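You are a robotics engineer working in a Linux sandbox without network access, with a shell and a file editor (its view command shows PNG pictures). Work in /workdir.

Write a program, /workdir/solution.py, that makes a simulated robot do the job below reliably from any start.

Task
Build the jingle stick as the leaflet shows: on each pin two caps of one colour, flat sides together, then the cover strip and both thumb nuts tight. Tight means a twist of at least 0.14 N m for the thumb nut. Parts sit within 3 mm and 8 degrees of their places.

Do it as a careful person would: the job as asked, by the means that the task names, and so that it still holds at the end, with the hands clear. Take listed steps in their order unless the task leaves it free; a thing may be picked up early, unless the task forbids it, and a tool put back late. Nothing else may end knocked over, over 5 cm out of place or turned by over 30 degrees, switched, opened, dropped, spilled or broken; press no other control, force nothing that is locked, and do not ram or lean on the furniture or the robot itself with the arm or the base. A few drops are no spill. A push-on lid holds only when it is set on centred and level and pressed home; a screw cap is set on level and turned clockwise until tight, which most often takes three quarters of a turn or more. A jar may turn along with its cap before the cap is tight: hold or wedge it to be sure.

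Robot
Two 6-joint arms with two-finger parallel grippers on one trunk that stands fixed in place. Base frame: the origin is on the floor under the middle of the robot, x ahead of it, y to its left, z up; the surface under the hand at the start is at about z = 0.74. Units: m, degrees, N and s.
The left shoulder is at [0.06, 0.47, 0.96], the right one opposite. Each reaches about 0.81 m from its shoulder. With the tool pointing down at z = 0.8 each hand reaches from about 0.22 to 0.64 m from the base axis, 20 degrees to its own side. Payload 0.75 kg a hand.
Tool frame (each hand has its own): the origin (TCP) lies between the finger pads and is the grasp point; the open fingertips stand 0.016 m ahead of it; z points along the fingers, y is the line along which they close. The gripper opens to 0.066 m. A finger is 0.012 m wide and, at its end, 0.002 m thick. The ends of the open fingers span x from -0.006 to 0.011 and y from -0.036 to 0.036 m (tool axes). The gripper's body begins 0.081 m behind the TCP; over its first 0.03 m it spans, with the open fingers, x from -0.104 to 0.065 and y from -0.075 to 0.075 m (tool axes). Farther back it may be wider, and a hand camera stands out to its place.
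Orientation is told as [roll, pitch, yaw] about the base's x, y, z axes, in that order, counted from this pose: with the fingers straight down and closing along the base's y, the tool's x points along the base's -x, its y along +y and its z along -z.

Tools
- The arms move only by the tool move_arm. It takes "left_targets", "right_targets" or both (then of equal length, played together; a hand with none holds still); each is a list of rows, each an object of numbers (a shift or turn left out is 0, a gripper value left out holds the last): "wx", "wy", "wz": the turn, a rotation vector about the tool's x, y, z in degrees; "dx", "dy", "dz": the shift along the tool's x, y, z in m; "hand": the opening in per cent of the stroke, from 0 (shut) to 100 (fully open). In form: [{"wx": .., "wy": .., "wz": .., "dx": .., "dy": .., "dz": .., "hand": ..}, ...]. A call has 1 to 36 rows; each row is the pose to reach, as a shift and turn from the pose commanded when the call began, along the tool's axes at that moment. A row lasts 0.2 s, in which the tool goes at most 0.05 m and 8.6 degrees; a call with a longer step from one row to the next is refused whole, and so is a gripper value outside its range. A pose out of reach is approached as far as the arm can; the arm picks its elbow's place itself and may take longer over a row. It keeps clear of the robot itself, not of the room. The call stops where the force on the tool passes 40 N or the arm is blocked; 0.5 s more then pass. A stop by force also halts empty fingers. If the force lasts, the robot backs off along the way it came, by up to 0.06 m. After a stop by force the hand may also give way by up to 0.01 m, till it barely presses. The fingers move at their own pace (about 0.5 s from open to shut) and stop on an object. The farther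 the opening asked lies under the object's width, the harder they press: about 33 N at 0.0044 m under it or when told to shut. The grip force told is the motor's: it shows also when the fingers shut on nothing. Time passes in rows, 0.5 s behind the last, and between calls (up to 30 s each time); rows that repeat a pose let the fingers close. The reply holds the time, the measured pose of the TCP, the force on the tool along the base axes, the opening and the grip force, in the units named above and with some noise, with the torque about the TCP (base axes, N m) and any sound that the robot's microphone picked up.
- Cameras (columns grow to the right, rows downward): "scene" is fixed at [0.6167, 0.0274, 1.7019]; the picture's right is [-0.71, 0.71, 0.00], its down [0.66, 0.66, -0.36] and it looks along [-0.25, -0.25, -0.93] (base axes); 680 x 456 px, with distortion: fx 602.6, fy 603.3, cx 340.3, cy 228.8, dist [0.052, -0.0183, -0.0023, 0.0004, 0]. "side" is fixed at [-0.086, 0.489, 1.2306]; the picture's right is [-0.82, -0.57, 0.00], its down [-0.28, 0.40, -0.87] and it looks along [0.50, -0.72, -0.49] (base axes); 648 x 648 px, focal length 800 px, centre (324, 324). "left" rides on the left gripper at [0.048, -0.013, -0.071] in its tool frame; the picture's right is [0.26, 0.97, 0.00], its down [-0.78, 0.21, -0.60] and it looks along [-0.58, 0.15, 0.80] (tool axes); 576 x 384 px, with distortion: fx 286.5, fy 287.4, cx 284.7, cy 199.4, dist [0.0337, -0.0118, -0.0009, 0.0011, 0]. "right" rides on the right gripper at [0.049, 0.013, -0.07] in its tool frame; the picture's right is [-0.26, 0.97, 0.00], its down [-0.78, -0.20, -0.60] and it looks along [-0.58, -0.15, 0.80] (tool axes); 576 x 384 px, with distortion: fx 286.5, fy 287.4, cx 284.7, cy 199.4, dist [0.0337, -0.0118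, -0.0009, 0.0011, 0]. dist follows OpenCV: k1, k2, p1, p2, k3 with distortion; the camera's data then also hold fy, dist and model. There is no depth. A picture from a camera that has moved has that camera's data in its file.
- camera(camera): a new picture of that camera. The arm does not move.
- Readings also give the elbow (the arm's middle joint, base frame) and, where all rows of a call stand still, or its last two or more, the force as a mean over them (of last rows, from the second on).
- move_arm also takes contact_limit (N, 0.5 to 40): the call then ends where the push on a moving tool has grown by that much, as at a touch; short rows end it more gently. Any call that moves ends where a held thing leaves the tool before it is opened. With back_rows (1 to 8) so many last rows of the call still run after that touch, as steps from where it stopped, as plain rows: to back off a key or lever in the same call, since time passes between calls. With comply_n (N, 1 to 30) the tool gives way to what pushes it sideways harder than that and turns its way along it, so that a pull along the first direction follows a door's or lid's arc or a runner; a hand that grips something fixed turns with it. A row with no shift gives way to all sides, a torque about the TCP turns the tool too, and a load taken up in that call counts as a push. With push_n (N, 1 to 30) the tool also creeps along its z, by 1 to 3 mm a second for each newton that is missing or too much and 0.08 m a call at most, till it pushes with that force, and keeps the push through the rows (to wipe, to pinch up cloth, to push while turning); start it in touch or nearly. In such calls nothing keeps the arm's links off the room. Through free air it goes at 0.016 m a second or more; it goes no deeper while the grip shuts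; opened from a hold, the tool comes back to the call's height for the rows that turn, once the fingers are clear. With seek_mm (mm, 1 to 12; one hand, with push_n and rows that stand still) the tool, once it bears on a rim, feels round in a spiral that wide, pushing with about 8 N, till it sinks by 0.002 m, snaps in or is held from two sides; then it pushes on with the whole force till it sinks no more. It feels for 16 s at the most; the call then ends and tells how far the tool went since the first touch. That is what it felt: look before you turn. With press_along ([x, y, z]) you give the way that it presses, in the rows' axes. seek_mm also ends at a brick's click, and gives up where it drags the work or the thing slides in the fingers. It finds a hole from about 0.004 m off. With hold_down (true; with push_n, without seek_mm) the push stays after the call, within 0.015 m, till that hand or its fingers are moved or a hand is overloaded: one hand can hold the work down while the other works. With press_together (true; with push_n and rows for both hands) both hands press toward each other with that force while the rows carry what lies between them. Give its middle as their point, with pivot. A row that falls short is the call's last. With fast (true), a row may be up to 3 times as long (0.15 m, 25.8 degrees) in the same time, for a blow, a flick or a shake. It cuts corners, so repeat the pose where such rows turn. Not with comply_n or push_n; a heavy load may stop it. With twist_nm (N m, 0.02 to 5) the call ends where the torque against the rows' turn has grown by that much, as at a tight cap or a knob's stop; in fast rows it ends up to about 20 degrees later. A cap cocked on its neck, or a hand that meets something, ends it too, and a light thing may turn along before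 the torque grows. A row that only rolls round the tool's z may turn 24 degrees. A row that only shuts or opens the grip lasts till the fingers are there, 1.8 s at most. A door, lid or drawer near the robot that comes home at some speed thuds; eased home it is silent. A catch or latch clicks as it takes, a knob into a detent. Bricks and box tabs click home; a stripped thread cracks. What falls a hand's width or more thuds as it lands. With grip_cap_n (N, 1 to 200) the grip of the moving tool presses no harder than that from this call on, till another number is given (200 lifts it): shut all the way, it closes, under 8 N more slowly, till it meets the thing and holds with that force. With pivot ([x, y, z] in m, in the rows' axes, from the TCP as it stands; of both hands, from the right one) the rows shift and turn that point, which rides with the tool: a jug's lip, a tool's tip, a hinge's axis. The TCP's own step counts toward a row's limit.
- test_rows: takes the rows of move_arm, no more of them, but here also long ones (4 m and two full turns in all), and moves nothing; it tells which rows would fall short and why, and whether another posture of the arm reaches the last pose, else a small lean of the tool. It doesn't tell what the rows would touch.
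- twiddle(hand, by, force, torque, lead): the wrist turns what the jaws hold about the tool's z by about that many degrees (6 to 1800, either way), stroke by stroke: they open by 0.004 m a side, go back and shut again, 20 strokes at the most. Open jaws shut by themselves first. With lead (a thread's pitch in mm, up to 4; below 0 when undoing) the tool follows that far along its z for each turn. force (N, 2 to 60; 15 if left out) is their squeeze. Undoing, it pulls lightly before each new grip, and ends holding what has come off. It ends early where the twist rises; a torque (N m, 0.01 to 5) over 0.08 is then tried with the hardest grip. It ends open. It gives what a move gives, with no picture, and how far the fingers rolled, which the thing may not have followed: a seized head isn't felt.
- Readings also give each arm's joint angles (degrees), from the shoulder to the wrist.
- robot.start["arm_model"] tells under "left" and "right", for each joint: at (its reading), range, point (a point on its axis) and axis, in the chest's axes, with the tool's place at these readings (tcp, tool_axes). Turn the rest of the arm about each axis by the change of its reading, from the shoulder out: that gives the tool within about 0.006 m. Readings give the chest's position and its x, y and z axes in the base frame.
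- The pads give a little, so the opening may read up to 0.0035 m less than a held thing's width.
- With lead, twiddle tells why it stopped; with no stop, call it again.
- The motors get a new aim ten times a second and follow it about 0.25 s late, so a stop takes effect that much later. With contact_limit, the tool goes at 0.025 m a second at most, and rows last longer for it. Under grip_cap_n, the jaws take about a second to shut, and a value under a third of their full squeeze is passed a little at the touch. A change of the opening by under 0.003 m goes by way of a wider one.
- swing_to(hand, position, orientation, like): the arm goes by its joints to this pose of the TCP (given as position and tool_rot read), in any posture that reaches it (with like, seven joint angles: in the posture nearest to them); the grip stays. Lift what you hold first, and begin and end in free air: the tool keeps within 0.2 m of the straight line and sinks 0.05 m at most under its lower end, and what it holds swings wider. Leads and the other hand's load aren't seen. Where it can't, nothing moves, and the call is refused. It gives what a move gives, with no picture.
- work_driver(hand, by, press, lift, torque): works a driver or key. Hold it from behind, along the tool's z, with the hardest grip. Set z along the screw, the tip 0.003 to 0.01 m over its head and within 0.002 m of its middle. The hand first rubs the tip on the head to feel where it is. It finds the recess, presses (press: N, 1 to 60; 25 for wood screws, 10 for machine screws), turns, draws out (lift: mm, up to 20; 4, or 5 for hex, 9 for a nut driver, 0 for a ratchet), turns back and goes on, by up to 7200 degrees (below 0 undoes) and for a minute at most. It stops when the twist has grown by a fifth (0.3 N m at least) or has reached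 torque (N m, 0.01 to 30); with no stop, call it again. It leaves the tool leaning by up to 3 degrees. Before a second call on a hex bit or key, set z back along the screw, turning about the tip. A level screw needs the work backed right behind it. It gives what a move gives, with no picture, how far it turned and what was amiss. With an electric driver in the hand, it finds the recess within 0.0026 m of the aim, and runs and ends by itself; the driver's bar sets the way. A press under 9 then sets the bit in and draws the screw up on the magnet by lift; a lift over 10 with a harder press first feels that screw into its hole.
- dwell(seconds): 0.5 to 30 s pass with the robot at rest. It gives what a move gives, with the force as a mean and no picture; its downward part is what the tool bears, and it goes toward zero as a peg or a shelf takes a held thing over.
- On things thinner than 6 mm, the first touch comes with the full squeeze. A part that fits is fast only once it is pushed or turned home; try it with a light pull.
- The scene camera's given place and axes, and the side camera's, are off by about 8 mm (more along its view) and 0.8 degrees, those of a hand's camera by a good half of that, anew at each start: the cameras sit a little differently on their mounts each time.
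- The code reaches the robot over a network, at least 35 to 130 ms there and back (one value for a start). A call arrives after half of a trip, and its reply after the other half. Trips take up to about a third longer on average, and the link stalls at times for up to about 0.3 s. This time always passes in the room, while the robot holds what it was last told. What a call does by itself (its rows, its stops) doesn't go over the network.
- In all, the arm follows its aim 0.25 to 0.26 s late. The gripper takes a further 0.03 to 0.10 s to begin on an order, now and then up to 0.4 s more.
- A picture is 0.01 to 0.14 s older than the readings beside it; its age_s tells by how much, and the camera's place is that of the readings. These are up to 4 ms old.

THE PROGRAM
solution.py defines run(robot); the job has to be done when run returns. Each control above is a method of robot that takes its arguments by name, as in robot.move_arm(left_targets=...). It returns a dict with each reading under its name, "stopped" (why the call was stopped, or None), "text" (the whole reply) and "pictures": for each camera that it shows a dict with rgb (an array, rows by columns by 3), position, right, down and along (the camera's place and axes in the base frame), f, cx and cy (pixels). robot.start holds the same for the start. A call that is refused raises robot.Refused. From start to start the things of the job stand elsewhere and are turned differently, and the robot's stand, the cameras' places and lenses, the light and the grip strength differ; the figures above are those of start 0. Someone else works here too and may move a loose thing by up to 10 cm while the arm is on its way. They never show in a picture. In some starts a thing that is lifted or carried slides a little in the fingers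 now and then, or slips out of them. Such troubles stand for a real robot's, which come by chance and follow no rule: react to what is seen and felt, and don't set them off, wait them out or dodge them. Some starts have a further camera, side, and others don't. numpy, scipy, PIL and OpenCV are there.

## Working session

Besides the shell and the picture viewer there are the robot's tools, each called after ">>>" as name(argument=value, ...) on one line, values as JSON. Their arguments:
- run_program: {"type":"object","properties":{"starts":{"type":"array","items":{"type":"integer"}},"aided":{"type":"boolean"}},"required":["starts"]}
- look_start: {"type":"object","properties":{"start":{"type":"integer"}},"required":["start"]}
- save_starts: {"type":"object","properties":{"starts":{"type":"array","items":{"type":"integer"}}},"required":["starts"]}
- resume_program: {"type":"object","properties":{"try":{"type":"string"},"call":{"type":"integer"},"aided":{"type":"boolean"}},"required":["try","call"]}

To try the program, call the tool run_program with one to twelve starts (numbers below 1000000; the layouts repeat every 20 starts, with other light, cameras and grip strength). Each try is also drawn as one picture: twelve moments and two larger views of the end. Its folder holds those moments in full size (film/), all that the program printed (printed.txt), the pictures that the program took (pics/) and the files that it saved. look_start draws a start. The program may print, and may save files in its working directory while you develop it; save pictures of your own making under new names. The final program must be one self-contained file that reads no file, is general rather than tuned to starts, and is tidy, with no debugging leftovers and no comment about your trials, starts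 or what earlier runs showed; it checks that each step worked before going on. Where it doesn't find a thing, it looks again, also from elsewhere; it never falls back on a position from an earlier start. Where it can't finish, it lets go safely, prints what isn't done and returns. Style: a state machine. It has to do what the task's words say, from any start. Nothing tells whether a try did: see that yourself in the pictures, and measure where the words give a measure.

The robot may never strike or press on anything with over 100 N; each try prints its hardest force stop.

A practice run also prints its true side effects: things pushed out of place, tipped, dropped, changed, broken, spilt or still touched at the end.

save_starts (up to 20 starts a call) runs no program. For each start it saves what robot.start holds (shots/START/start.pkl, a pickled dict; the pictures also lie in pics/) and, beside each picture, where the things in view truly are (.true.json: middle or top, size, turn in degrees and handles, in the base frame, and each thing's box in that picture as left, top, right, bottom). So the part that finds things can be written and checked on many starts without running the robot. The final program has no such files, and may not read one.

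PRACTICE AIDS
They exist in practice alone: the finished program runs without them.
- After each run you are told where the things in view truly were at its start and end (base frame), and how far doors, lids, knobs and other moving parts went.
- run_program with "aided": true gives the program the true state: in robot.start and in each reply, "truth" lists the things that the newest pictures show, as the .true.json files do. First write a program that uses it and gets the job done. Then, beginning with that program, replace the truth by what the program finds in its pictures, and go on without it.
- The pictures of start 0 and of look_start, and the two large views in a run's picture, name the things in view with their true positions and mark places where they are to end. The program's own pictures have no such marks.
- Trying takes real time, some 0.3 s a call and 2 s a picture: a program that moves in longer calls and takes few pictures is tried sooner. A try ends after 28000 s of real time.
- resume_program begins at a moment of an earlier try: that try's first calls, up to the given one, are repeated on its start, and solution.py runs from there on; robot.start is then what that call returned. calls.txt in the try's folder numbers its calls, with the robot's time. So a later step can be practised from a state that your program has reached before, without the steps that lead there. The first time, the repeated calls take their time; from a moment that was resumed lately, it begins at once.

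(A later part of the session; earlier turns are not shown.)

View /workdir/v/sides.png

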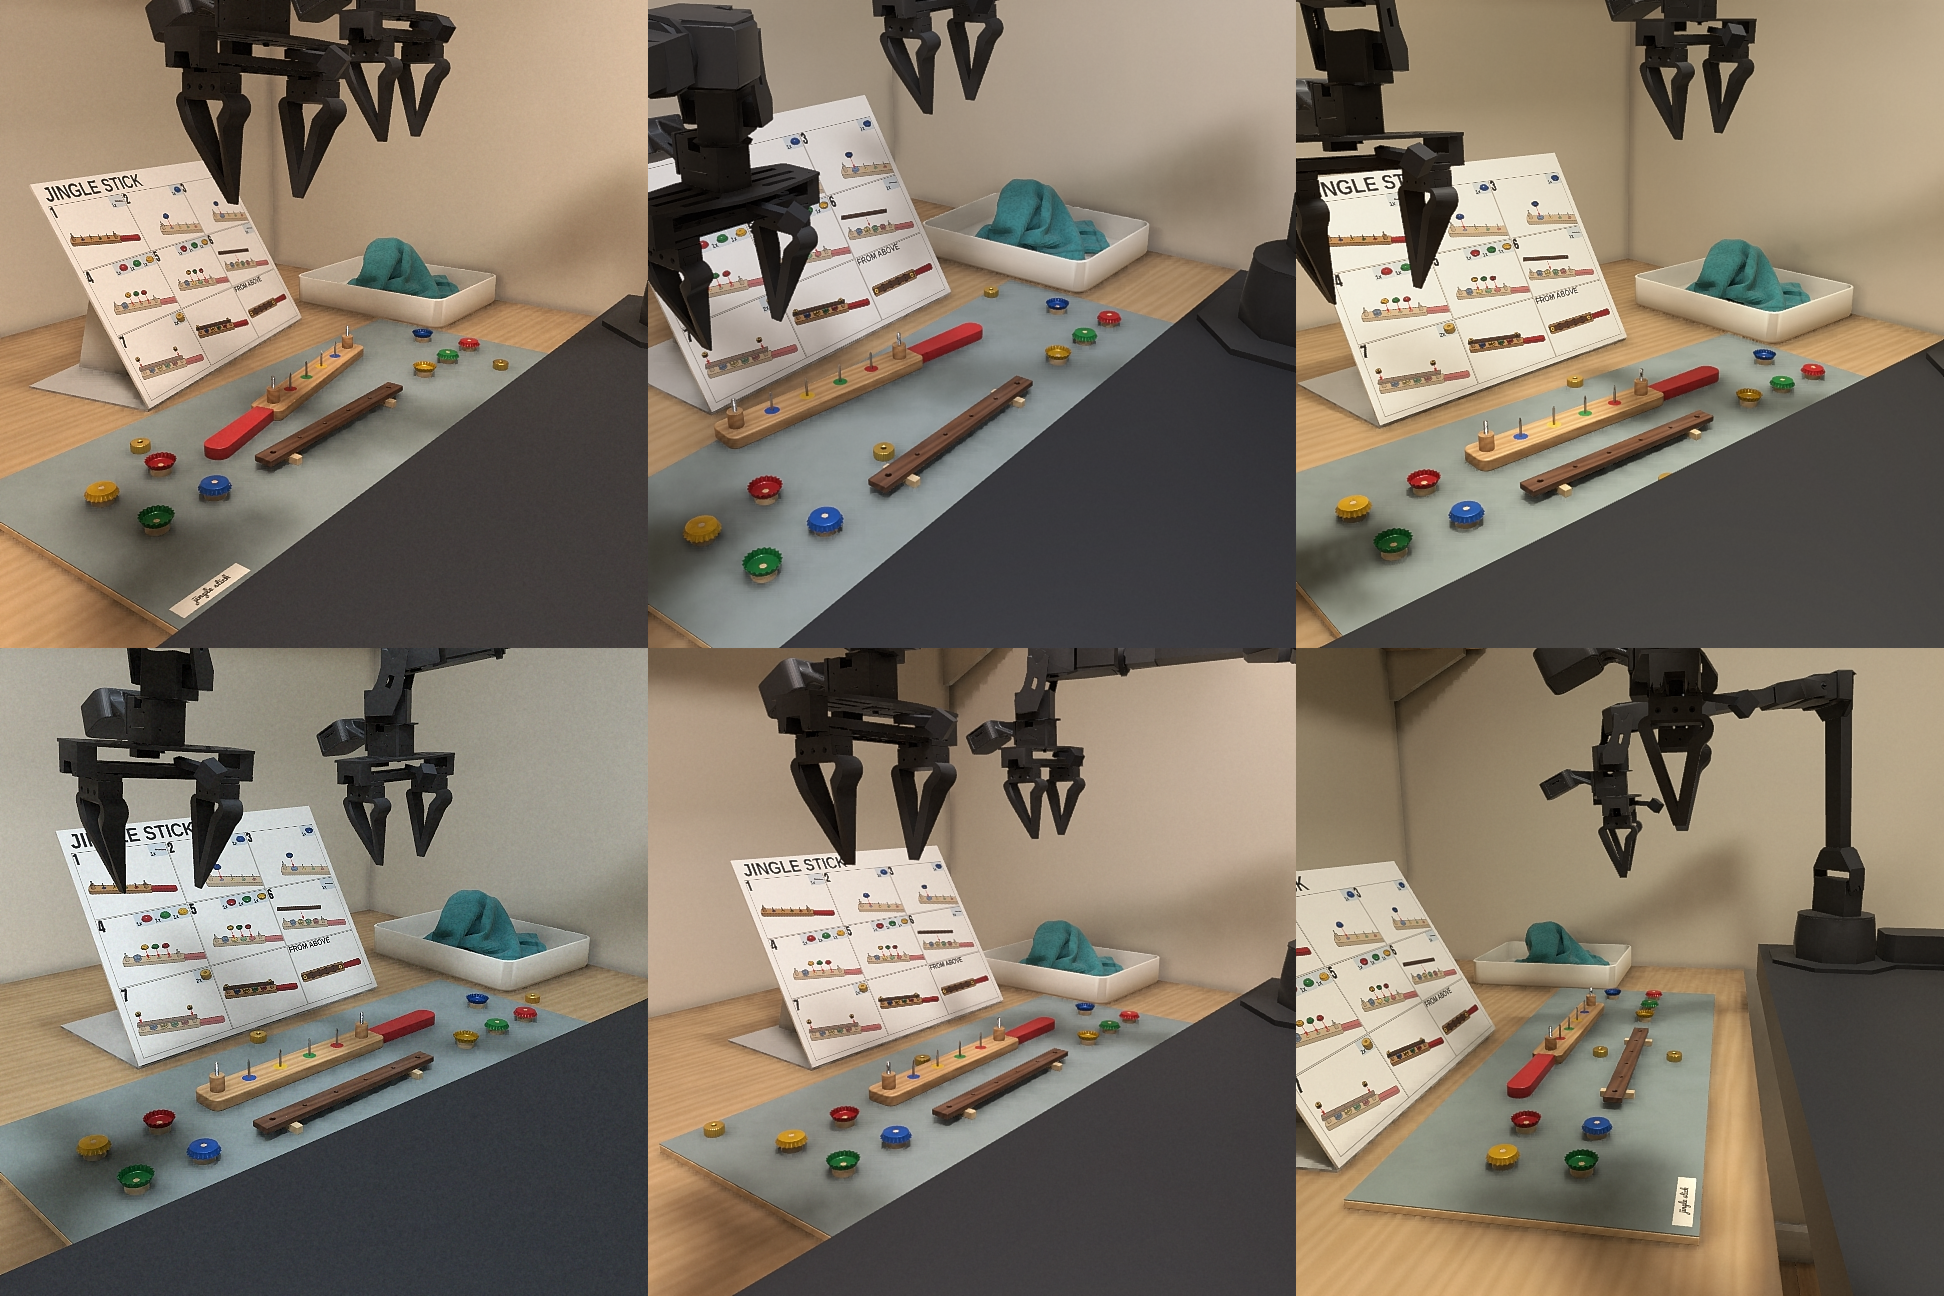

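View /workdir/v/rights.png

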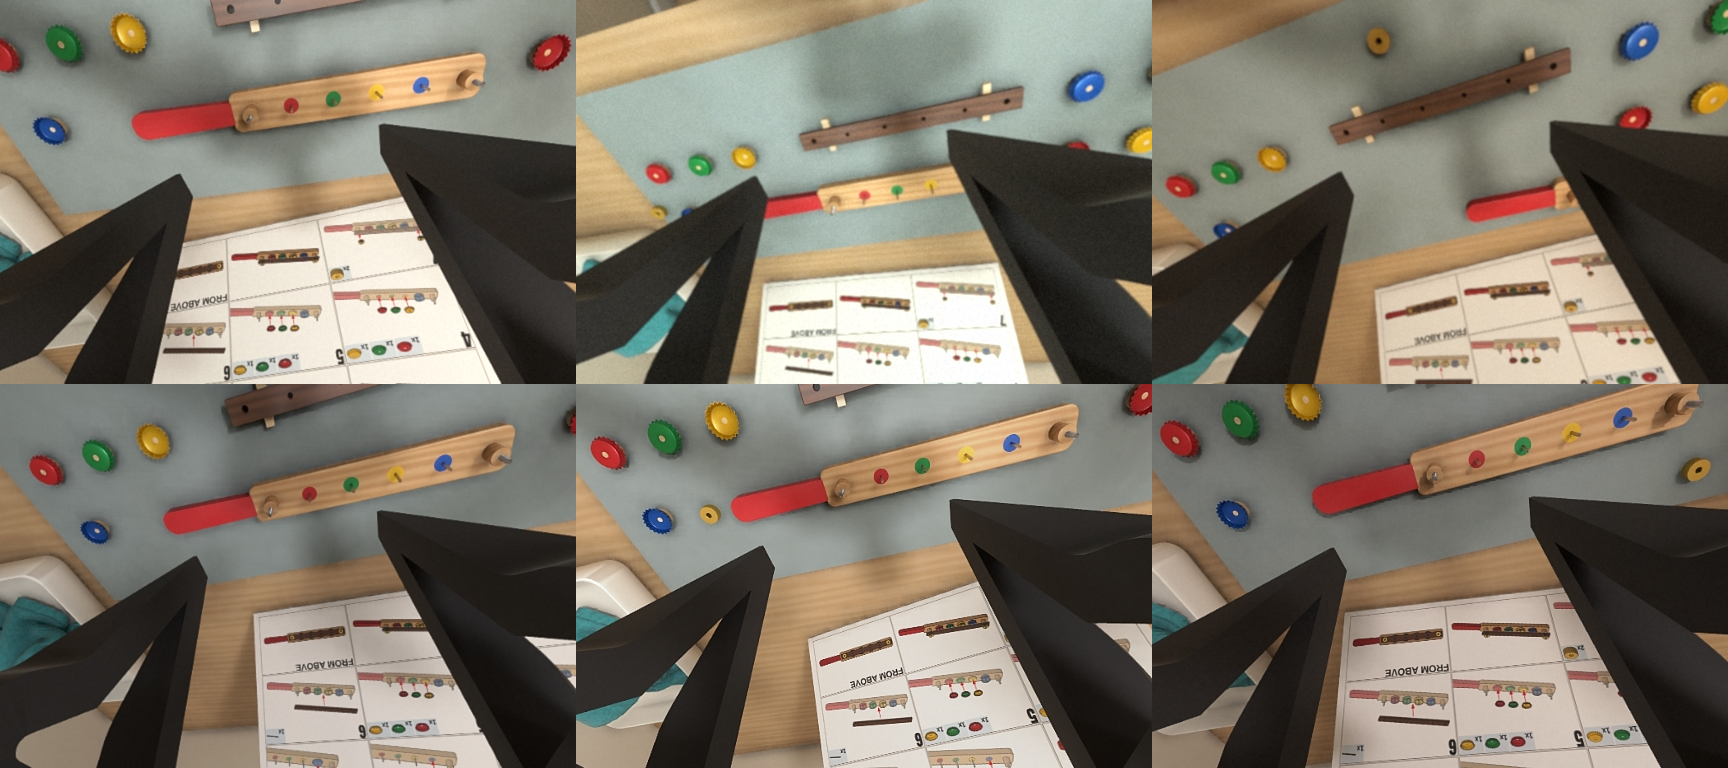

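```bash
cd /workdir; mkdir -p dev; cat > dev/base0.py <<'EOF'
import time, pickle
import numpy as np
from scipy.spatial.transform import Rotation as Rot
R0=np.diag([-1.,1,-1])
def rot_of(rpy): return Rot.from_euler('xyz',rpy,degrees=True).as_matrix()@R0
def rpy_of(R): return Rot.from_matrix(R@R0).as_euler('xyz',degrees=True)
def tool(yaw,tilt=0.):
    return Rot.from_euler('z',yaw,degrees=True).as_matrix()@Rot.from_euler('y',-tilt,degrees=True).as_matrix()@R0
LOG=[]
class X:
    def __init__(s,robot):
        s.r=robot; s.last=robot.start
        s.cmd={h:(np.array(s.last[h+'_position']),rot_of(s.last[h+'_tool_rot'])) for h in('left','right')}
    def call(s,name,**k):
        t=time.time(); r=getattr(s.r,name)(**k); dt=time.time()-t
        if 'left_position' in r: s.last=r
        LOG.append((name,k,r,dt,{h:s.cmd[h] for h in s.cmd}))
        return r
    def go(s,h,p,R=None,hand=None,step=0.04,hold=0,**kw):
        p0,Ra=s.cmd[h]; R=Ra if R is None else R; p=np.array(p,float)
        rv=Rot.from_matrix(Ra.T@R).as_rotvec(degrees=True); d=Ra.T@(p-p0)
        n=int(max(1,np.ceil(np.linalg.norm(d)/step),np.ceil(np.linalg.norm(rv)/8)))
        rows=[]
        for i in list(range(1,n+1))+[n]*hold:
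            a=i/n; row=dict(zip(('dx','dy','dz','wx','wy','wz'),map(float,np.r_[d*a,rv*a])))
            if hand is not None: row['hand']=hand
            rows.append(row)
        s.cmd[h]=(p,R)
        r=s.call('move_arm',**{h+'_targets':rows},**kw)
        print(h,'go',np.round(p,4),np.round(rpy_of(R),1),'-> err mm',np.round((np.array(r[h+'_position'])-p)*1000,1),np.round(Rot.from_matrix(rot_of(r[h+'_tool_rot'])@R.T).as_rotvec(degrees=True),2),r[h+'_contact_force'],r['stopped'],'t',r['time'],'real %.2f'%LOG[-1][3],list(r.get('pictures',{})))
        return r
    def cam(s,c):
        r=s.call('camera',camera=c); print('cam',c,'real %.2f'%LOG[-1][3]); return r
    def save(s):
        pickle.dump(LOG,open('log.pkl','wb'))
EOF
cat dev/base0.py > solution.py; cat >> solution.py <<'EOF'
def run(robot):
    x=X(robot)
    print(dir(robot))
    r=x.go('right',[0.40,-0.12,0.95],tool(0))
    print(r['text']); print(r.keys())
    r=x.cam('right'); print(r['text']); print(r.keys())
    x.go('right',[0.42,-0.12,0.87],tool(0)); x.cam('right')
    x.go('right',[0.43,-0.12,0.825],tool(0)); x.cam('right')
    x.go('right',[0.43,-0.05,0.825],tool(0)); x.cam('right')
    x.go('right',[0.43,-0.2,0.825],tool(0)); x.cam('right')
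    x.go('right',[0.35,-0.2,0.80],tool(0)); x.cam('right')
    x.go('right',[0.35,-0.38,0.80],tool(0),hand=50); x.cam('right')
    x.go('right',[0.49,-0.318,0.80],tool(0),hand=30); x.cam('right')
    x.go('right',[0.49,-0.318,0.86],tool(0),hand=0); x.cam('right')
    x.go('right',[0.56,-0.2,0.93],tool(-5,35),hand=100); x.cam('right')
    x.go('right',[0.56,-0.1,0.93],tool(-5,35),hand=100); x.cam('right')
    x.go('right',[0.55,-0.1,0.87],tool(-5,35),hand=100); x.cam('right')
    x.go('right',[0.55,-0.2,0.87],tool(-5,35),hand=100); x.cam('right')
    x.go('right',[0.43,-0.12,0.86],tool(0,35),hand=100); x.cam('right')
    x.go('right',[0.43,-0.12,0.82],tool(0,35),hand=100); x.cam('right'); x.cam('side')
    x.go('right',[0.43,-0.12,0.9],tool(0,0),hand=100)
    r=x.call('test_rows',right_targets=[dict(dy=0.3)]); print(r)
    x.save()
EOF
```

```text
(no output)
```

>>> run_program(starts=[1], aided=true)

```text
start 1: the program ran to its end; ended at 22 s after 33 calls; force stops 0; side effects: none; picture: runs/002_start1/film.png
truly, at the start (base frame, m): jingle paddle middle [0.434, -0.201, 0.772], turned -91.0 degrees; blue jingle cap middle [0.354, 0.042, 0.76], turned 89.0 degrees; blue jingle cap middle [0.419, -0.474, 0.76], turned 89.0 degrees; yellow jingle cap middle [0.43, 0.111, 0.76], turned 89.0 degrees; yellow jingle cap middle [0.346, -0.348, 0.76], turned 89.0 degrees; green jingle cap middle [0.345, -0.413, 0.76], turned 89.0 degrees; green jingle cap middle [0.355, 0.112, 0.76], turned 89.0 degrees; red jingle cap middle [0.344, -0.478, 0.76], turned 89.0 degrees; red jingle cap middle [0.429, 0.041, 0.76], turned 89.0 degrees; cover strip middle [0.345, -0.143, 0.76], turned -91.0 degrees; thumb nut middle [0.507, -0.069, 0.754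], turned 84.0 degrees; thumb nut middle [0.488, -0.318, 0.754], turned -164.0 degrees; jingle stick project board middle [0.39, -0.174, 0.751], turned -91.0 degrees; jingle stick leaflet middle [0.712, -0.118, 0.873], turned -102.0 degrees; teal t-shirt middle [0.609, -0.678, 0.776], its own corners (two of the hem, then the upper outer ends) [[0.605, -0.599, 0.745], [0.613, -0.671, 0.745], [0.511, -0.727, 0.745], [0.686, -0.623, 0.745]], the middle of its top edge [0.586, -0.762, 0.749], 20% lying open; shirt basket middle [0.6, -0.675, 0.765], turned -180.0 degrees
truly, at the end (base frame, m): jingle paddle middle [0.434, -0.201, 0.772], turned -91.0 degrees; blue jingle cap middle [0.354, 0.042, 0.76], turned 89.0 degrees; yellow jingle cap middle [0.43, 0.111, 0.76], turned 89.0 degrees; yellow jingle cap middle [0.346, -0.348, 0.76], turned 89.0 degrees; green jingle cap middle [0.345, -0.413, 0.76], turned 89.0 degrees; green jingle cap middle [0.355, 0.112, 0.76], turned 89.0 degrees; red jingle cap middle [0.344, -0.478, 0.76], turned 89.0 degrees; red jingle cap middle [0.429, 0.041, 0.76], turned 89.0 degrees; cover strip middle [0.345, -0.143, 0.76], turned -91.0 degrees; thumb nut middle [0.507, -0.069, 0.754], turned 84.0 degrees; thumb nut middle [0.488, -0.318, 0.754], turned -164.0 degrees; jingle stick project board middle [0.39, -0.174, 0.751], turned -91.0 degrees; jingle stick leaflet middle [0.712, -0.118, 0.873], turned -102.0 degrees
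[-1.3 -0.4 -0.6] [-0.7 -0.8 -0. ] [-5.6, -5.8, 0.3] None t 21.7 real 1.08 []
{'stopped': None, 'text': 'right hand would fall short: row 1 (row 1: the arm is stretched; short by 0.194 m and 0.0 degrees; no clear posture reaches the last pose from here)', 'right hand would fall short': 'row 1 (row 1: the arm is stretched; short by 0.194 m and 0.0 degrees; no clear posture reaches the last pose from here)', 'truth': [{'name': 'jingle paddle', 'centre': [0.434, -0.201, 0.772], 'size': [0.366, 0.042, 0.046], 'yaw': -91.0, 'tilt': 0, 'foot_top_z': [0.749, 0.794]}, {'name': 'blue jingle cap', 'centre': [0.354, 0.042, 0.76], 'size': [0.032, 0.032, 0.006], 'yaw': 89.0, 'tilt': 180, 'foot_top_z': [0.757, 0.763]}, {'name': 'blue jingle cap', 'centre': [0.419, -0.474, 0.76], 'size': [0.032, 0.032, 0.006], 'yaw': 89.0, 'tilt': 0, 'foot_top_z': [0.757, 0.763]}, {'name': 'yellow jingle cap', 'centre': [0.43, 0.111, 0.76], 'size': [0.032, 0.032, 0.006], 'yaw': 89.0, 'tilt': 180, 'foot_top_z': [0.757, 0.763]}, {'name': 'yellow jingle cap', 'centre': [0.346, -0.348, 0.76], 'size': [0.032, 0.032, 0.006], 'yaw': 89.0, 'tilt': 0, 'foot_top_z': [0.757, 0.763]}, {'name': 'green jingle cap', 'centre': [0.345, -0.413, 0.76], 'size': [0.032, 0.032, 0.006], 'yaw': 89.0, 'tilt': 180, 'foot_top_z': [0.757, 0.763]}, {'name': 'green jingle cap', 'centre': [0.355, 0.112, 0.76], 'size': [0.032, 0.032, 0.006], 'yaw': 89.0, 'tilt': 0, 'foot_top_z': [0.757, 0.763]}, {'name': 'red jingle cap', 'centre': [0.344, -0.478, 0.76], 'size': [0.032, 0.032, 0.006], 'yaw': 89.0, 'tilt': 180, 'foot_top_z': [0.757, 0.763]}, {'name': 'red jingle cap', 'centre': [0.429, 0.041, 0.76], 'size': [0.032, 0.032, 0.006], 'yaw': 89.0, 'tilt': 0, 'foot_top_z': [0.757, 0.763]}, {'name': 'cover strip', 'centre': [0.345, -0.143, 0.76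], 'size': [0.248, 0.022, 0.007], 'yaw': -91.0, 'tilt': 0, 'foot_top_z': [0.757, 0.764]}, {'name': 'thumb nut', 'centre': [0.507, -0.069, 0.754], 'size': [0.021, 0.02, 0.01], 'yaw': 84.0, 'tilt': 0, 'foot_top_z': [0.749, 0.758]}, {'name': 'thumb nut', 'centre': [0.488, -0.318, 0.754], 'size': [0.021, 0.02, 0.01], 'yaw': -164.0, 'tilt': 0, 'foot_top_z': [0.749, 0.758]}, {'name': 'jingle stick project board', 'centre': [0.39, -0.174, 0.751], 'size': [0.72, 0.3, 0.022], 'yaw': -91.0, 'tilt': 0, 'foot_top_z': [0.74, 0.762]}, {'name': 'jingle stick leaflet', 'centre': [0.712, -0.118, 0.873], 'size': [0.42, 0.193, 0.265], 'yaw': -102.0, 'tilt': 0, 'foot_top_z': [0.74, 1.005]}], 'pictures': {}}
```

```bash
cd /workdir; ls -R runs/002_start1 | head -70; cut -c1-400 runs/002_start1/printed.txt; head -20 runs/002_start1/calls.txt
```

```text
runs/002_start1:
calls.txt
film
film.png
log.pkl
pics
printed.txt
solution.py

runs/002_start1/film:
00_0s.png
01_0s.png
02_5s.png
03_5s.png
04_11s.png
05_11s.png
06_16s.png
07_16s.png
08_22s.png
09_22s.png
10_22s.png
11_22s.png

runs/002_start1/pics:
000_left.json
000_left.png
000_right.json
000_right.png
000_scene.json
000_scene.png
000_side.json
000_side.png
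002_right.json
002_right.png
004_right.json
004_right.png
006_right.json
006_right.png
009_right.json
009_right.png
011_right.json
011_right.png
013_right.json
013_right.png
015_right.json
015_right.png
018_right.json
018_right.png
020_right.json
020_right.png
022_right.json
022_right.png
024_right.json
024_right.png
027_right.json
027_right.png
029_right.json
029_right.png
031_right.json
031_right.png
033_right.json
033_right.png
034_side.json
034_side.png
['Refused', '__class__', '__delattr__', '__dict__', '__dir__', '__doc__', '__eq__', '__firstlineno__', '__format__', '__ge__', '__getattr__', '__getattribute__', '__getstate__', '__gt__', '__hash__', '__init__', '__init_subclass__', '__le__', '__lt__', '__module__', '__ne__', '__new__', '__reduce__', '__reduce_ex__', '__repr__', '__setattr__', '__sizeof__', '__static_attributes__', '__str__', '__s
right go [ 0.4  -0.12  0.95] [0. 0. 0.] -> err mm [ 0.4 -3.4 -0.9] [-0.5 -0.1  0.4] [-5.0, -6.0, -1.9] None t 1.8 real 1.61 []
time: 1.8
left_position: [0.2781, 0.0814, 1.0575]
left_tool_rot: [1.0, 0.6, -0.2]
left_contact_force: [1.2, -3.1, 2.4]
left_ft_torque: [0.07, 0.01, 0.04]
left_grip_width: 0.0659
left_finger_force: 0.0
left_joint angles: [60.7, 18.4, 0.0, 65.6, 0.1, 97.1, 60.5]
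left_elbow: [0.134, 0.3379, 1.226]
right_position: [0.4004, -0.1234, 0.9491]
right_tool_rot: [-0.5, -0.1, 0.4]
right_contact_force: [-5.0, -6.0, -1.9]
right_ft_torque: [0.06, -0.02, 0.06]
right_grip_width: 0.0659
right_finger_force: 0.1
right_joint angles: [45.7, 27.4, 0.0, 72.2, -0.3, 80.7, 45.3]
right_elbow: [0.1939, -0.3329, 1.1991]
right joints allow a turn about the tool's z of: [130.0, -220.0]
chest position: [-0.0002, 0.0001, 0.9598]
chest axes: [[1.0, 0.0, 0.0], [0.0, 1.0, 0.0], [0.0, 0.0, 1.0]]
dict_keys(['stopped', 'text', 'time', 'left_position', 'left_tool_rot', 'left_contact_force', 'left_ft_torque', 'left_grip_width', 'left_finger_force', 'left_joint angles', 'left_elbow', 'right_position', 'right_tool_rot', 'right_contact_force', 'right_ft_torque', 'right_grip_width', 'right_finger_force', 'right_joint angles', 'right_elbow', "right joints allow a turn about the tool's z of", 'ches
cam right real 1.44
taken
dict_keys(['stopped', 'text', 'taken', 'truth', 'pictures'])
right go [ 0.42 -0.12  0.87] [0. 0. 0.] -> err mm [0.4 2.1 4.8] [ 0.  -0.5  0.1] [0.7, 0.4, 2.1] None t 3.1 real 1.09 []
cam right real 1.25
right go [ 0.43  -0.12   0.825] [0. 0. 0.] -> err mm [1.  2.4 4.3] [ 0.  -0.5  0. ] [1.1, 0.4, 1.7] None t 4.1 real 0.71 []
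cam right real 1.21
right go [ 0.43  -0.05   0.825] [0. 0. 0.] -> err mm [ 0.6 -2.7 -0.6] [-0.6 -0.1  0.5] [-5.2, -6.9, 0.9] None t 5.2 real 0.86 []
cam right real 1.59
right go [ 0.43  -0.2    0.825] [0. 0. 0.] -> err mm [ 0.8  0.8 -5.7] [-0.8  0.4 -0.2] [5.8, 4.3, -1.9] None t 6.7 real 1.16 []
cam right real 1.23
right go [ 0.35 -0.2   0.8 ] [0. 0. 0.] -> err mm [ 3.7 -2.  -3.9] [-0.7  0.2  0.2] [3.8, 3.7, -3.6] None t 8.0 real 0.74 []
cam right real 1.15
right go [ 0.35 -0.38  0.8 ] [0. 0. 0.] -> err mm [ 2.1  2.3 -1.1] [-0.1  0.2  0.1] [3.9, 2.0, -3.0] None t 9.6 real 1.26 []
cam right real 1.26
right go [ 0.49  -0.318  0.8  ] [0. 0. 0.] -> err mm [-1.5 -3.2  1.9] [ 0.  -0.1  0.1] [-3.9, -1.8, -0.3] None t 11.1 real 1.37 []
cam right real 1.72
right go [ 0.49  -0.318  0.86 ] [0. 0. 0.] -> err mm [-3.2 -3.5 -8.9] [-0.4  1.1  0.1] [0.5, -0.5, -2.4] None t 12.1 real 0.72 []
cam right real 1.30
right go [ 0.56 -0.2   0.93] [  0. -35.  -5.] -> err mm [-2.6 -2.  -0.3] [-0.43  0.74  0.06] [-5.5, -4.0, 0.3] None t 13.8 real 1.05 []
cam right real 1.18
right go [ 0.56 -0.1   0.93] [  0. -35.  -5.] -> err mm [-1.5 -2.2 -2. ] [-0.8   0.26  0.53] [-6.0, -6.5, -1.1] None t 15.1 real 0.80 []
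cam right real 1.08
right go [ 0.55 -0.1   0.87] [  0. -35.  -5.] -> err mm [ 4.3 -2.5  4.8] [-0.09 -0.09 -0.16] [1.4, -0.1, 1.8] None t 16.1 real 0.81 []
cam right real 1.64
right go [ 0.55 -0.2   0.87] [  0. -35.  -5.] -> err mm [ 0.2  0.4 -7.9] [-0.85  0.67 -0.03] [5.5, 5.0, -1.4] None t 17.4 real 1.11 []
cam right real 0.99
right go [ 0.43 -0.12  0.86] [  0. -35.   0.] -> err mm [ 1.3 -0.3 -6.4] [-0.74  0.19  0.39] [3.5, 4.7, -2.3] None t 18.9 real 0.85 []
cam right real 1.08
right go [ 0.43 -0.12  0.82] [  0. -35.   0.] -> err mm [2.6 0.9 5.6] [ 0.16 -0.6   0.12] [0.4, 0.9, 2.3] None t 19.9 real 0.74 []
cam right real 1.26
cam side real 1.29
right go [ 0.43 -0.12  0.9 ] [0. 0. 0.] -> err mm [-1.3 -0.4 -0.6] [-0.7 -0.8 -0. ] [-5.6, -5.8, 0.3] None t 21.7 real 1.08 []
{'stopped': None, 'text': 'right hand would fall short: row 1 (row 1: the arm is stretched; short by 0.194 m and 0.0 degrees; no clear posture reaches the last pose from here)', 'right hand would fall short': 'row 1 (row 1: the arm is stretched; short by 0.194 m and 0.0 degrees; no clear posture reaches the last pose from here)', 'truth': [{'name': 'jingle paddle', 'centre': [0.434, -0.201, 0.772]
1 1.8 s move_arm
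2 1.9 s camera
3 3.1 s move_arm
4 3.1 s camera
5 4.1 s move_arm
6 4.2 s camera
7 5.2 s move_arm
8 5.3 s camera
9 6.7 s move_arm
10 6.7 s camera
11 8.0 s move_arm
12 8.0 s camera
13 9.6 s move_arm
14 9.7 s camera
15 11.1 s move_arm
16 11.2 s camera
17 12.1 s move_arm
18 12.2 s camera
19 13.8 s move_arm
20 13.9 s camera
```

```bash
cd /workdir; cat > dev/mont.py <<'EOF'
import sys
from PIL import Image, ImageDraw
def mont(files,out,cols=3,scale=1.0,crop=None):
    ims=[Image.open(f).convert('RGB') for f in files]
    if crop: ims=[i.crop(crop) for i in ims]
    ims=[i.resize((int(i.width*scale),int(i.height*scale)),Image.LANCZOS) for i in ims]
    w=max(i.width for i in ims); h=max(i.height for i in ims)
    W=Image.new('RGB',(w*min(cols,len(ims)),h*((len(ims)+cols-1)//cols)))
    for j,i in enumerate(ims):
        ImageDraw.Draw(i).text((3,3),files[j].split('/')[-1],fill=(255,0,255))
        W.paste(i,((j%cols)*w,(j//cols)*h))
    W.save(out)
if __name__=='__main__':
    out=sys.argv[1]; cols=int(sys.argv[2]); scale=float(sys.argv[3]); fs=sys.argv[4:]; crop=None
    if fs[0].startswith('crop='): crop=tuple(map(int,fs[0][5:].split(','))); fs=fs[1:]
    mont(fs,out,cols,scale,crop)
EOF
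P=runs/002_start1/pics; python3 dev/mont.py v/a.png 3 1.1 $P/00[2469]_right.png $P/01[1358]_right.png $P/020_right.png; python3 dev/mont.py v/b.png 2 1.6 $P/02[2479]_right.png $P/03[13]_right.png
```

```text
(no output)
```

View /workdir/v/a.png

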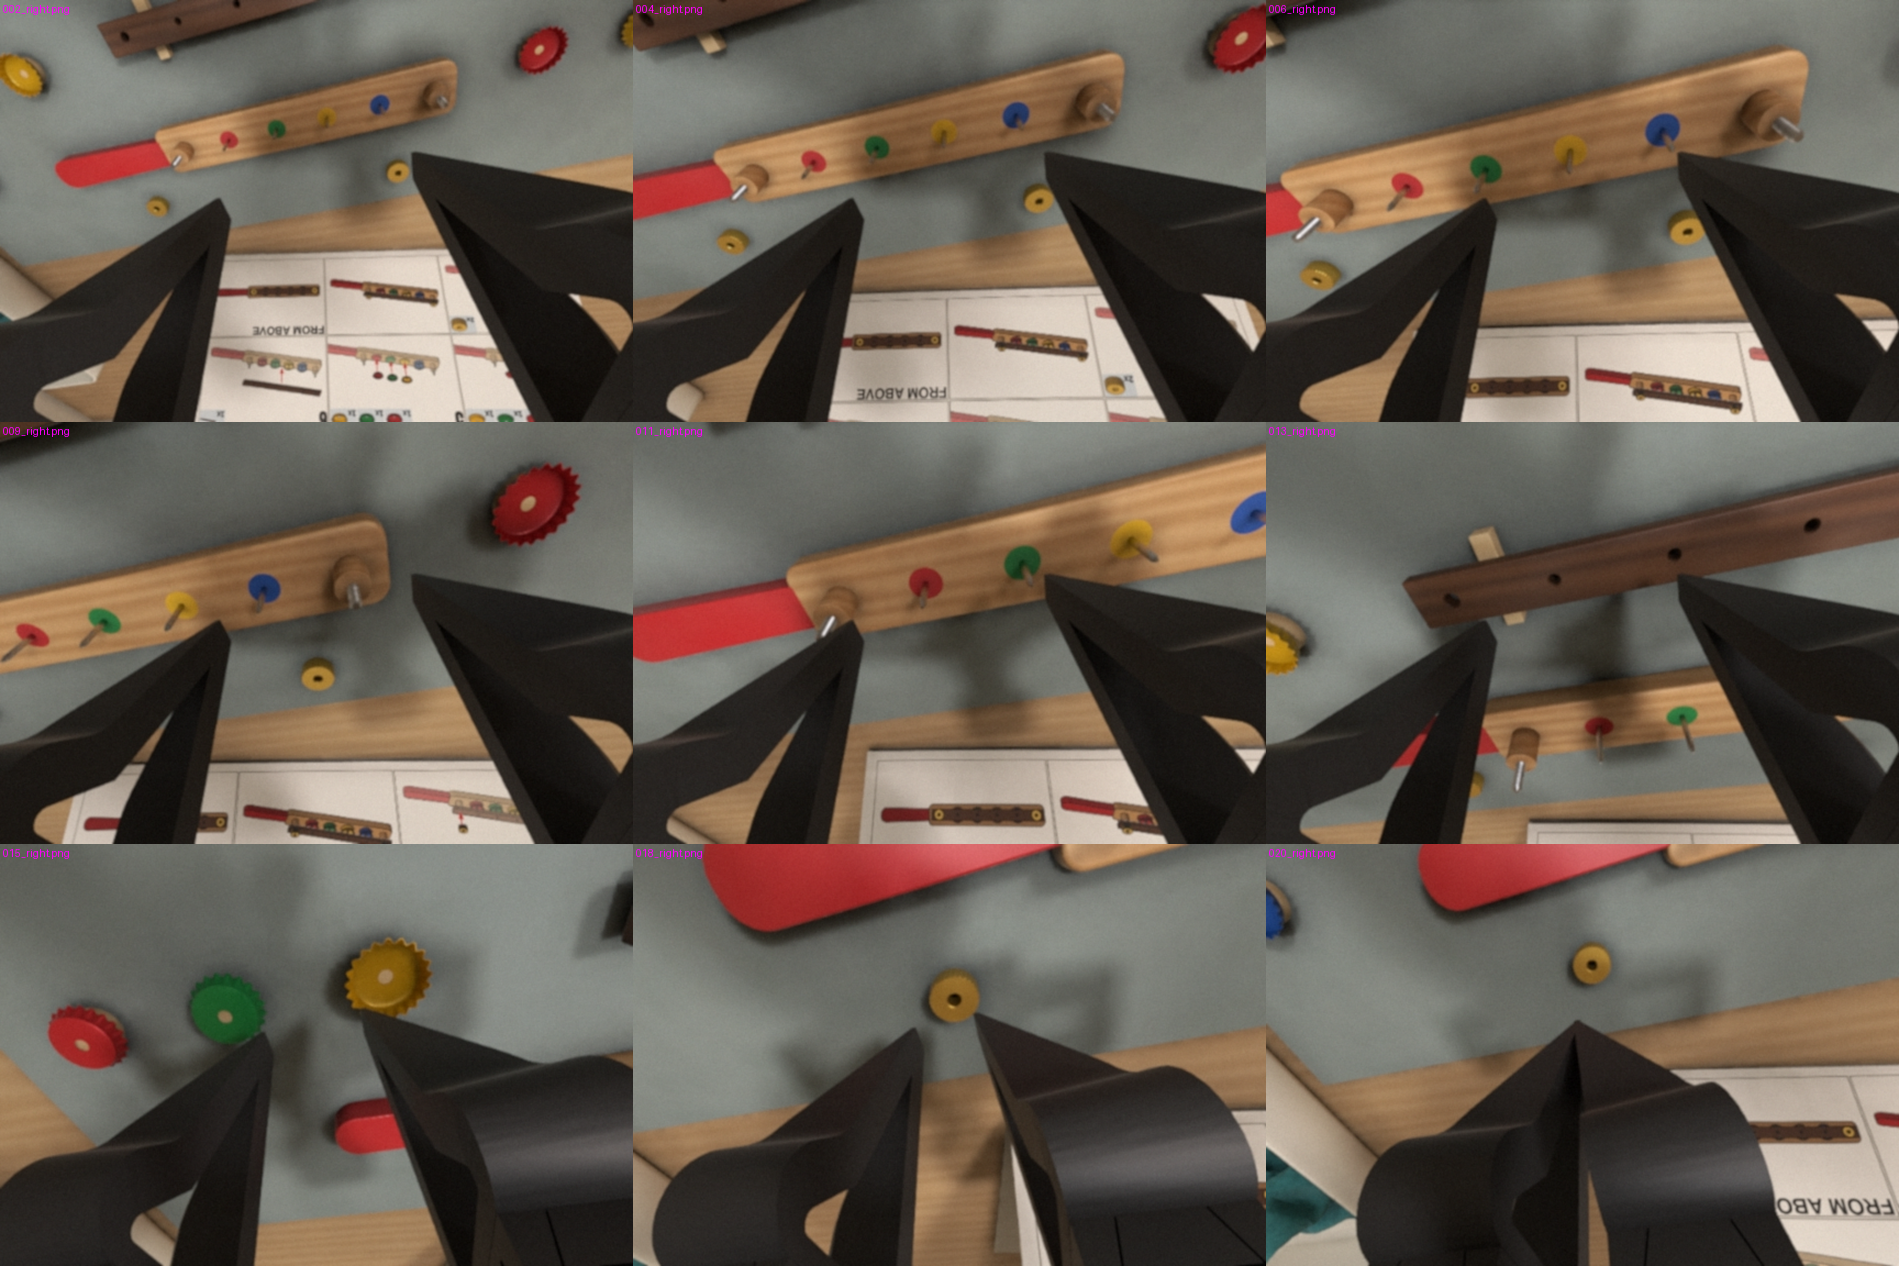

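View /workdir/v/b.png

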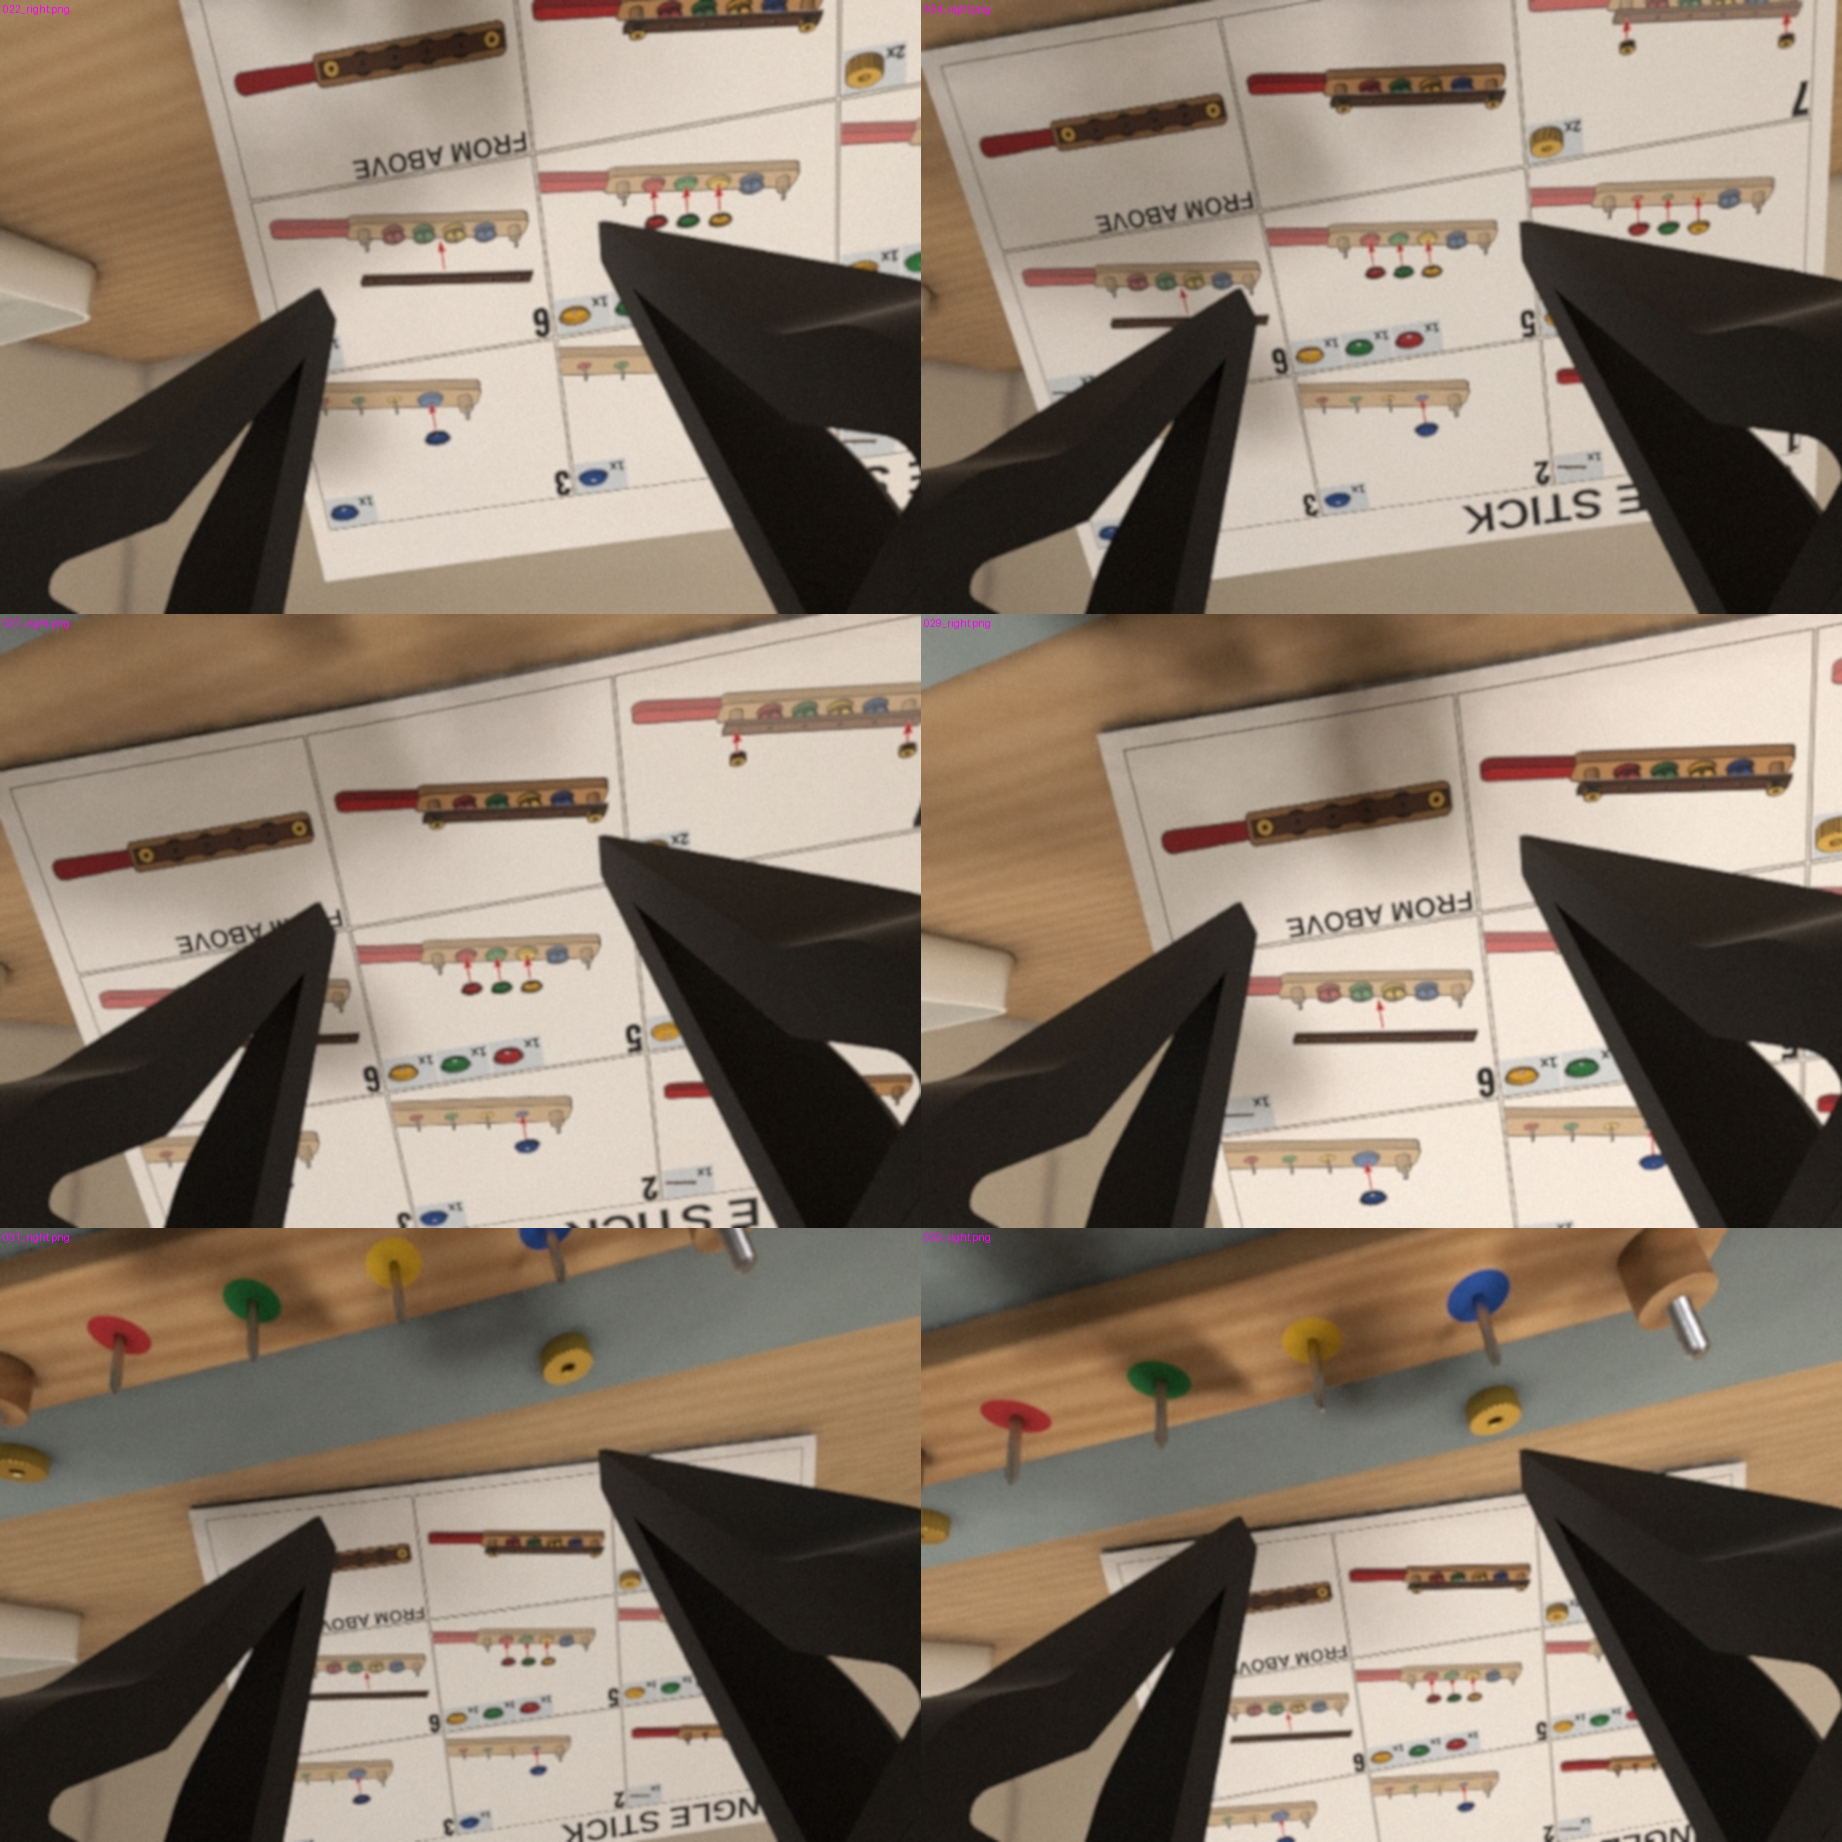

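```bash
cd /workdir; cat > dev/kin.py <<'EOF'
import numpy as np
from scipy.spatial.transform import Rotation as Rot
R0=np.diag([-1.,1,-1])
def rot_of(rpy): return Rot.from_euler('xyz',rpy,degrees=True).as_matrix()@R0
IDX=[0,1,3,4,5,6]
def rodr(a,t):
    K=np.array([[0,-a[2],a[1]],[a[2],0,-a[0]],[-a[1],a[0],0]])
    return np.eye(3)+np.sin(t)*K+(1-np.cos(t))*K@K
class Kin:
    def __init__(s,start,h):
        m=start['arm_model'][h]; c=np.array(start['chest position']); C=np.array(start['chest axes']).T
        s.at=np.radians(np.array(m['at'])[IDX]); s.pt=np.array(m['point'])[IDX]@C.T+c
        s.ax=np.array(m['axis'])[IDX]@C.T; s.ax/=np.linalg.norm(s.ax,axis=1)[:,None]
        s.p=C@np.array(m['tcp'])+c; U,_,V=np.linalg.svd(C@np.array(m['tool_axes']).T); s.R=U@V
    def fk(s,q,jac=False):
        R=np.eye(3); t=np.zeros(3); A=[];P=[]
        for i in range(6):
            A.append(R@s.ax[i]); P.append(R@s.pt[i]+t)
            Ri=rodr(s.ax[i],q[i]-s.at[i]); t=t+R@(s.pt[i]-Ri@s.pt[i]); R=R@Ri
        p=R@s.p+t
        if jac:
            A=np.array(A);P=np.array(P)
            return p,R@s.R,np.vstack([np.cross(A,p-P).T,A.T])
        return p,R@s.R
    def ik(s,p,R,q):
        q=q.copy()
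        for _ in range(50):
            a,B,J=s.fk(q,True); e=np.r_[p-a,Rot.from_matrix(R@B.T).as_rotvec()]
            if np.abs(e).max()<1e-7: break
            d=np.linalg.solve(J.T@J+1e-7*np.eye(6),J.T@e); q+=d*min(1,0.3/np.abs(d).max())
        return q
EOF
cat > dev/an1.py <<'EOF'
import sys,pickle; sys.path.insert(0,'dev')
from kin import *
np.set_printoptions(precision=2,suppress=True,linewidth=200)
L=pickle.load(open('runs/002_start1/log.pkl','rb')); st=pickle.load(open('shots/1/start.pkl','rb'))
K=Kin(st,'right'); qp=K.at
for name,k,r,dt,cmd in L:
    if name!='move_arm': continue
    qm=np.radians(np.array(r['right_joint angles'])[IDX])
    p,R=K.fk(qm)
    qc=K.ik(*cmd['right'],qm); q2=K.ik(np.array(r['right_position']),rot_of(r['right_tool_rot']),qm)
    print('fkerr',(p-r['right_position'])*1000,'dq',np.degrees(qc-qp),'err',np.degrees(q2-qc),'F',r['right_contact_force'])
    qp=q2
EOF
python3 dev/an1.py
```

```text
fkerr [-0.58  0.4  -0.08] dq [ 24.97  13.83 -15.45   0.05   0.52  25.12] err [-0.14 -0.21  0.53 -0.43 -0.03 -0.47] F [-5.0, -6.0, -1.9]
fkerr [-0.54  0.39 -0.23] dq [ -1.5    7.39   3.     0.43 -10.67  -1.17] err [ 0.28 -0.24 -0.55 -0.37  0.43  0.3 ] F [0.7, 0.4, 2.1]
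fkerr [-0.52  0.56 -0.34] dq [-1.06  5.22  0.75  0.37 -5.61 -1.09] err [ 0.25 -0.16 -0.6  -0.38  0.4   0.41] F [1.1, 0.4, 1.7]
fkerr [ 0.03 -0.15 -0.45] dq [  4.96  11.2  -20.43   0.38   9.59   4.81] err [-0.06 -0.04  0.19 -0.49  0.23 -0.43] F [-5.2, -6.9, 0.9]
fkerr [-0.01  0.31 -0.02] dq [-12.44 -19.83  37.14   0.49 -17.68 -12.08] err [ 0.2   1.21 -0.91 -0.48  0.5   0.65] F [5.8, 4.3, -1.9]
fkerr [-0.55  0.41  0.09] dq [  6.63  -7.43  18.3    0.49 -11.67   6.16] err [-0.38  0.99 -0.79 -0.53  0.42 -0.22] F [3.8, 3.7, -3.6]
fkerr [-0.09  0.46 -0.17] dq [-25.32 -13.14  22.24   0.51  -9.71 -25.47] err [ 0.32  0.63 -0.72 -0.06  0.31  0.26] F [3.9, 2.0, -3.0]
fkerr [ 0.11 -0.24  0.02] dq [  1.92  20.12 -36.73   0.05  16.39   1.98] err [-0.3  -0.64  0.75 -0.04 -0.21 -0.38] F [-3.9, -1.8, -0.3]
fkerr [-0.59  0.06 -0.27] dq [ 0.3  -5.4  -3.41  0.04  8.91  0.38] err [-0.27  0.79  0.57 -0.02 -0.19 -0.37] F [0.5, -0.5, -2.4]
fkerr [-0.23  0.   -0.5 ] dq [ 16.76   0.21  -9.37 -31.03 -15.47  38.75] err [-0.05 -0.24  0.19  0.57  0.71 -0.78] F [-5.5, -4.0, 0.3]
fkerr [ 0.05 -0.2  -0.23] dq [  8.65  14.11 -24.64   0.26  12.62   3.01] err [-0.01 -0.26  0.78 -0.17 -0.04 -0.59] F [-6.0, -6.5, -1.1]
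fkerr [ 0.15 -0.1  -0.05] dq [ 0.76  2.22  7.42 -3.72 -8.19  7.86] err [-0.45 -0.02 -0.9   0.33  0.62 -0.9 ] F [1.4, -0.1, 1.8]
fkerr [-0.26  0.18 -0.64] dq [ -8.18 -12.31  23.69  -3.69 -13.69   0.52] err [ 0.13  1.23 -0.73 -0.02  0.61 -0.19] F [5.5, 5.0, -1.4]
fkerr [-0.67  0.21 -0.5 ] dq [17.06 -5.83 11.27 -7.28  1.7  18.3 ] err [-0.12  0.96 -0.3  -0.29 -0.13 -0.31] F [3.5, 4.7, -2.3]
fkerr [-0.13  0.24 -0.25] dq [ 0.12  3.73  1.39 -4.96 -3.79  7.06] err [-0.08 -0.45 -0.26 -0.29  0.22 -0.16] F [0.4, 0.9, 2.3]
fkerr [-0.09  0.22  0.15] dq [-10.38   2.95 -29.61  50.31  38.41 -48.27] err [ 0.48 -0.29  0.64 -1.09 -0.44  0.77] F [-5.6, -5.8, 0.3]
```

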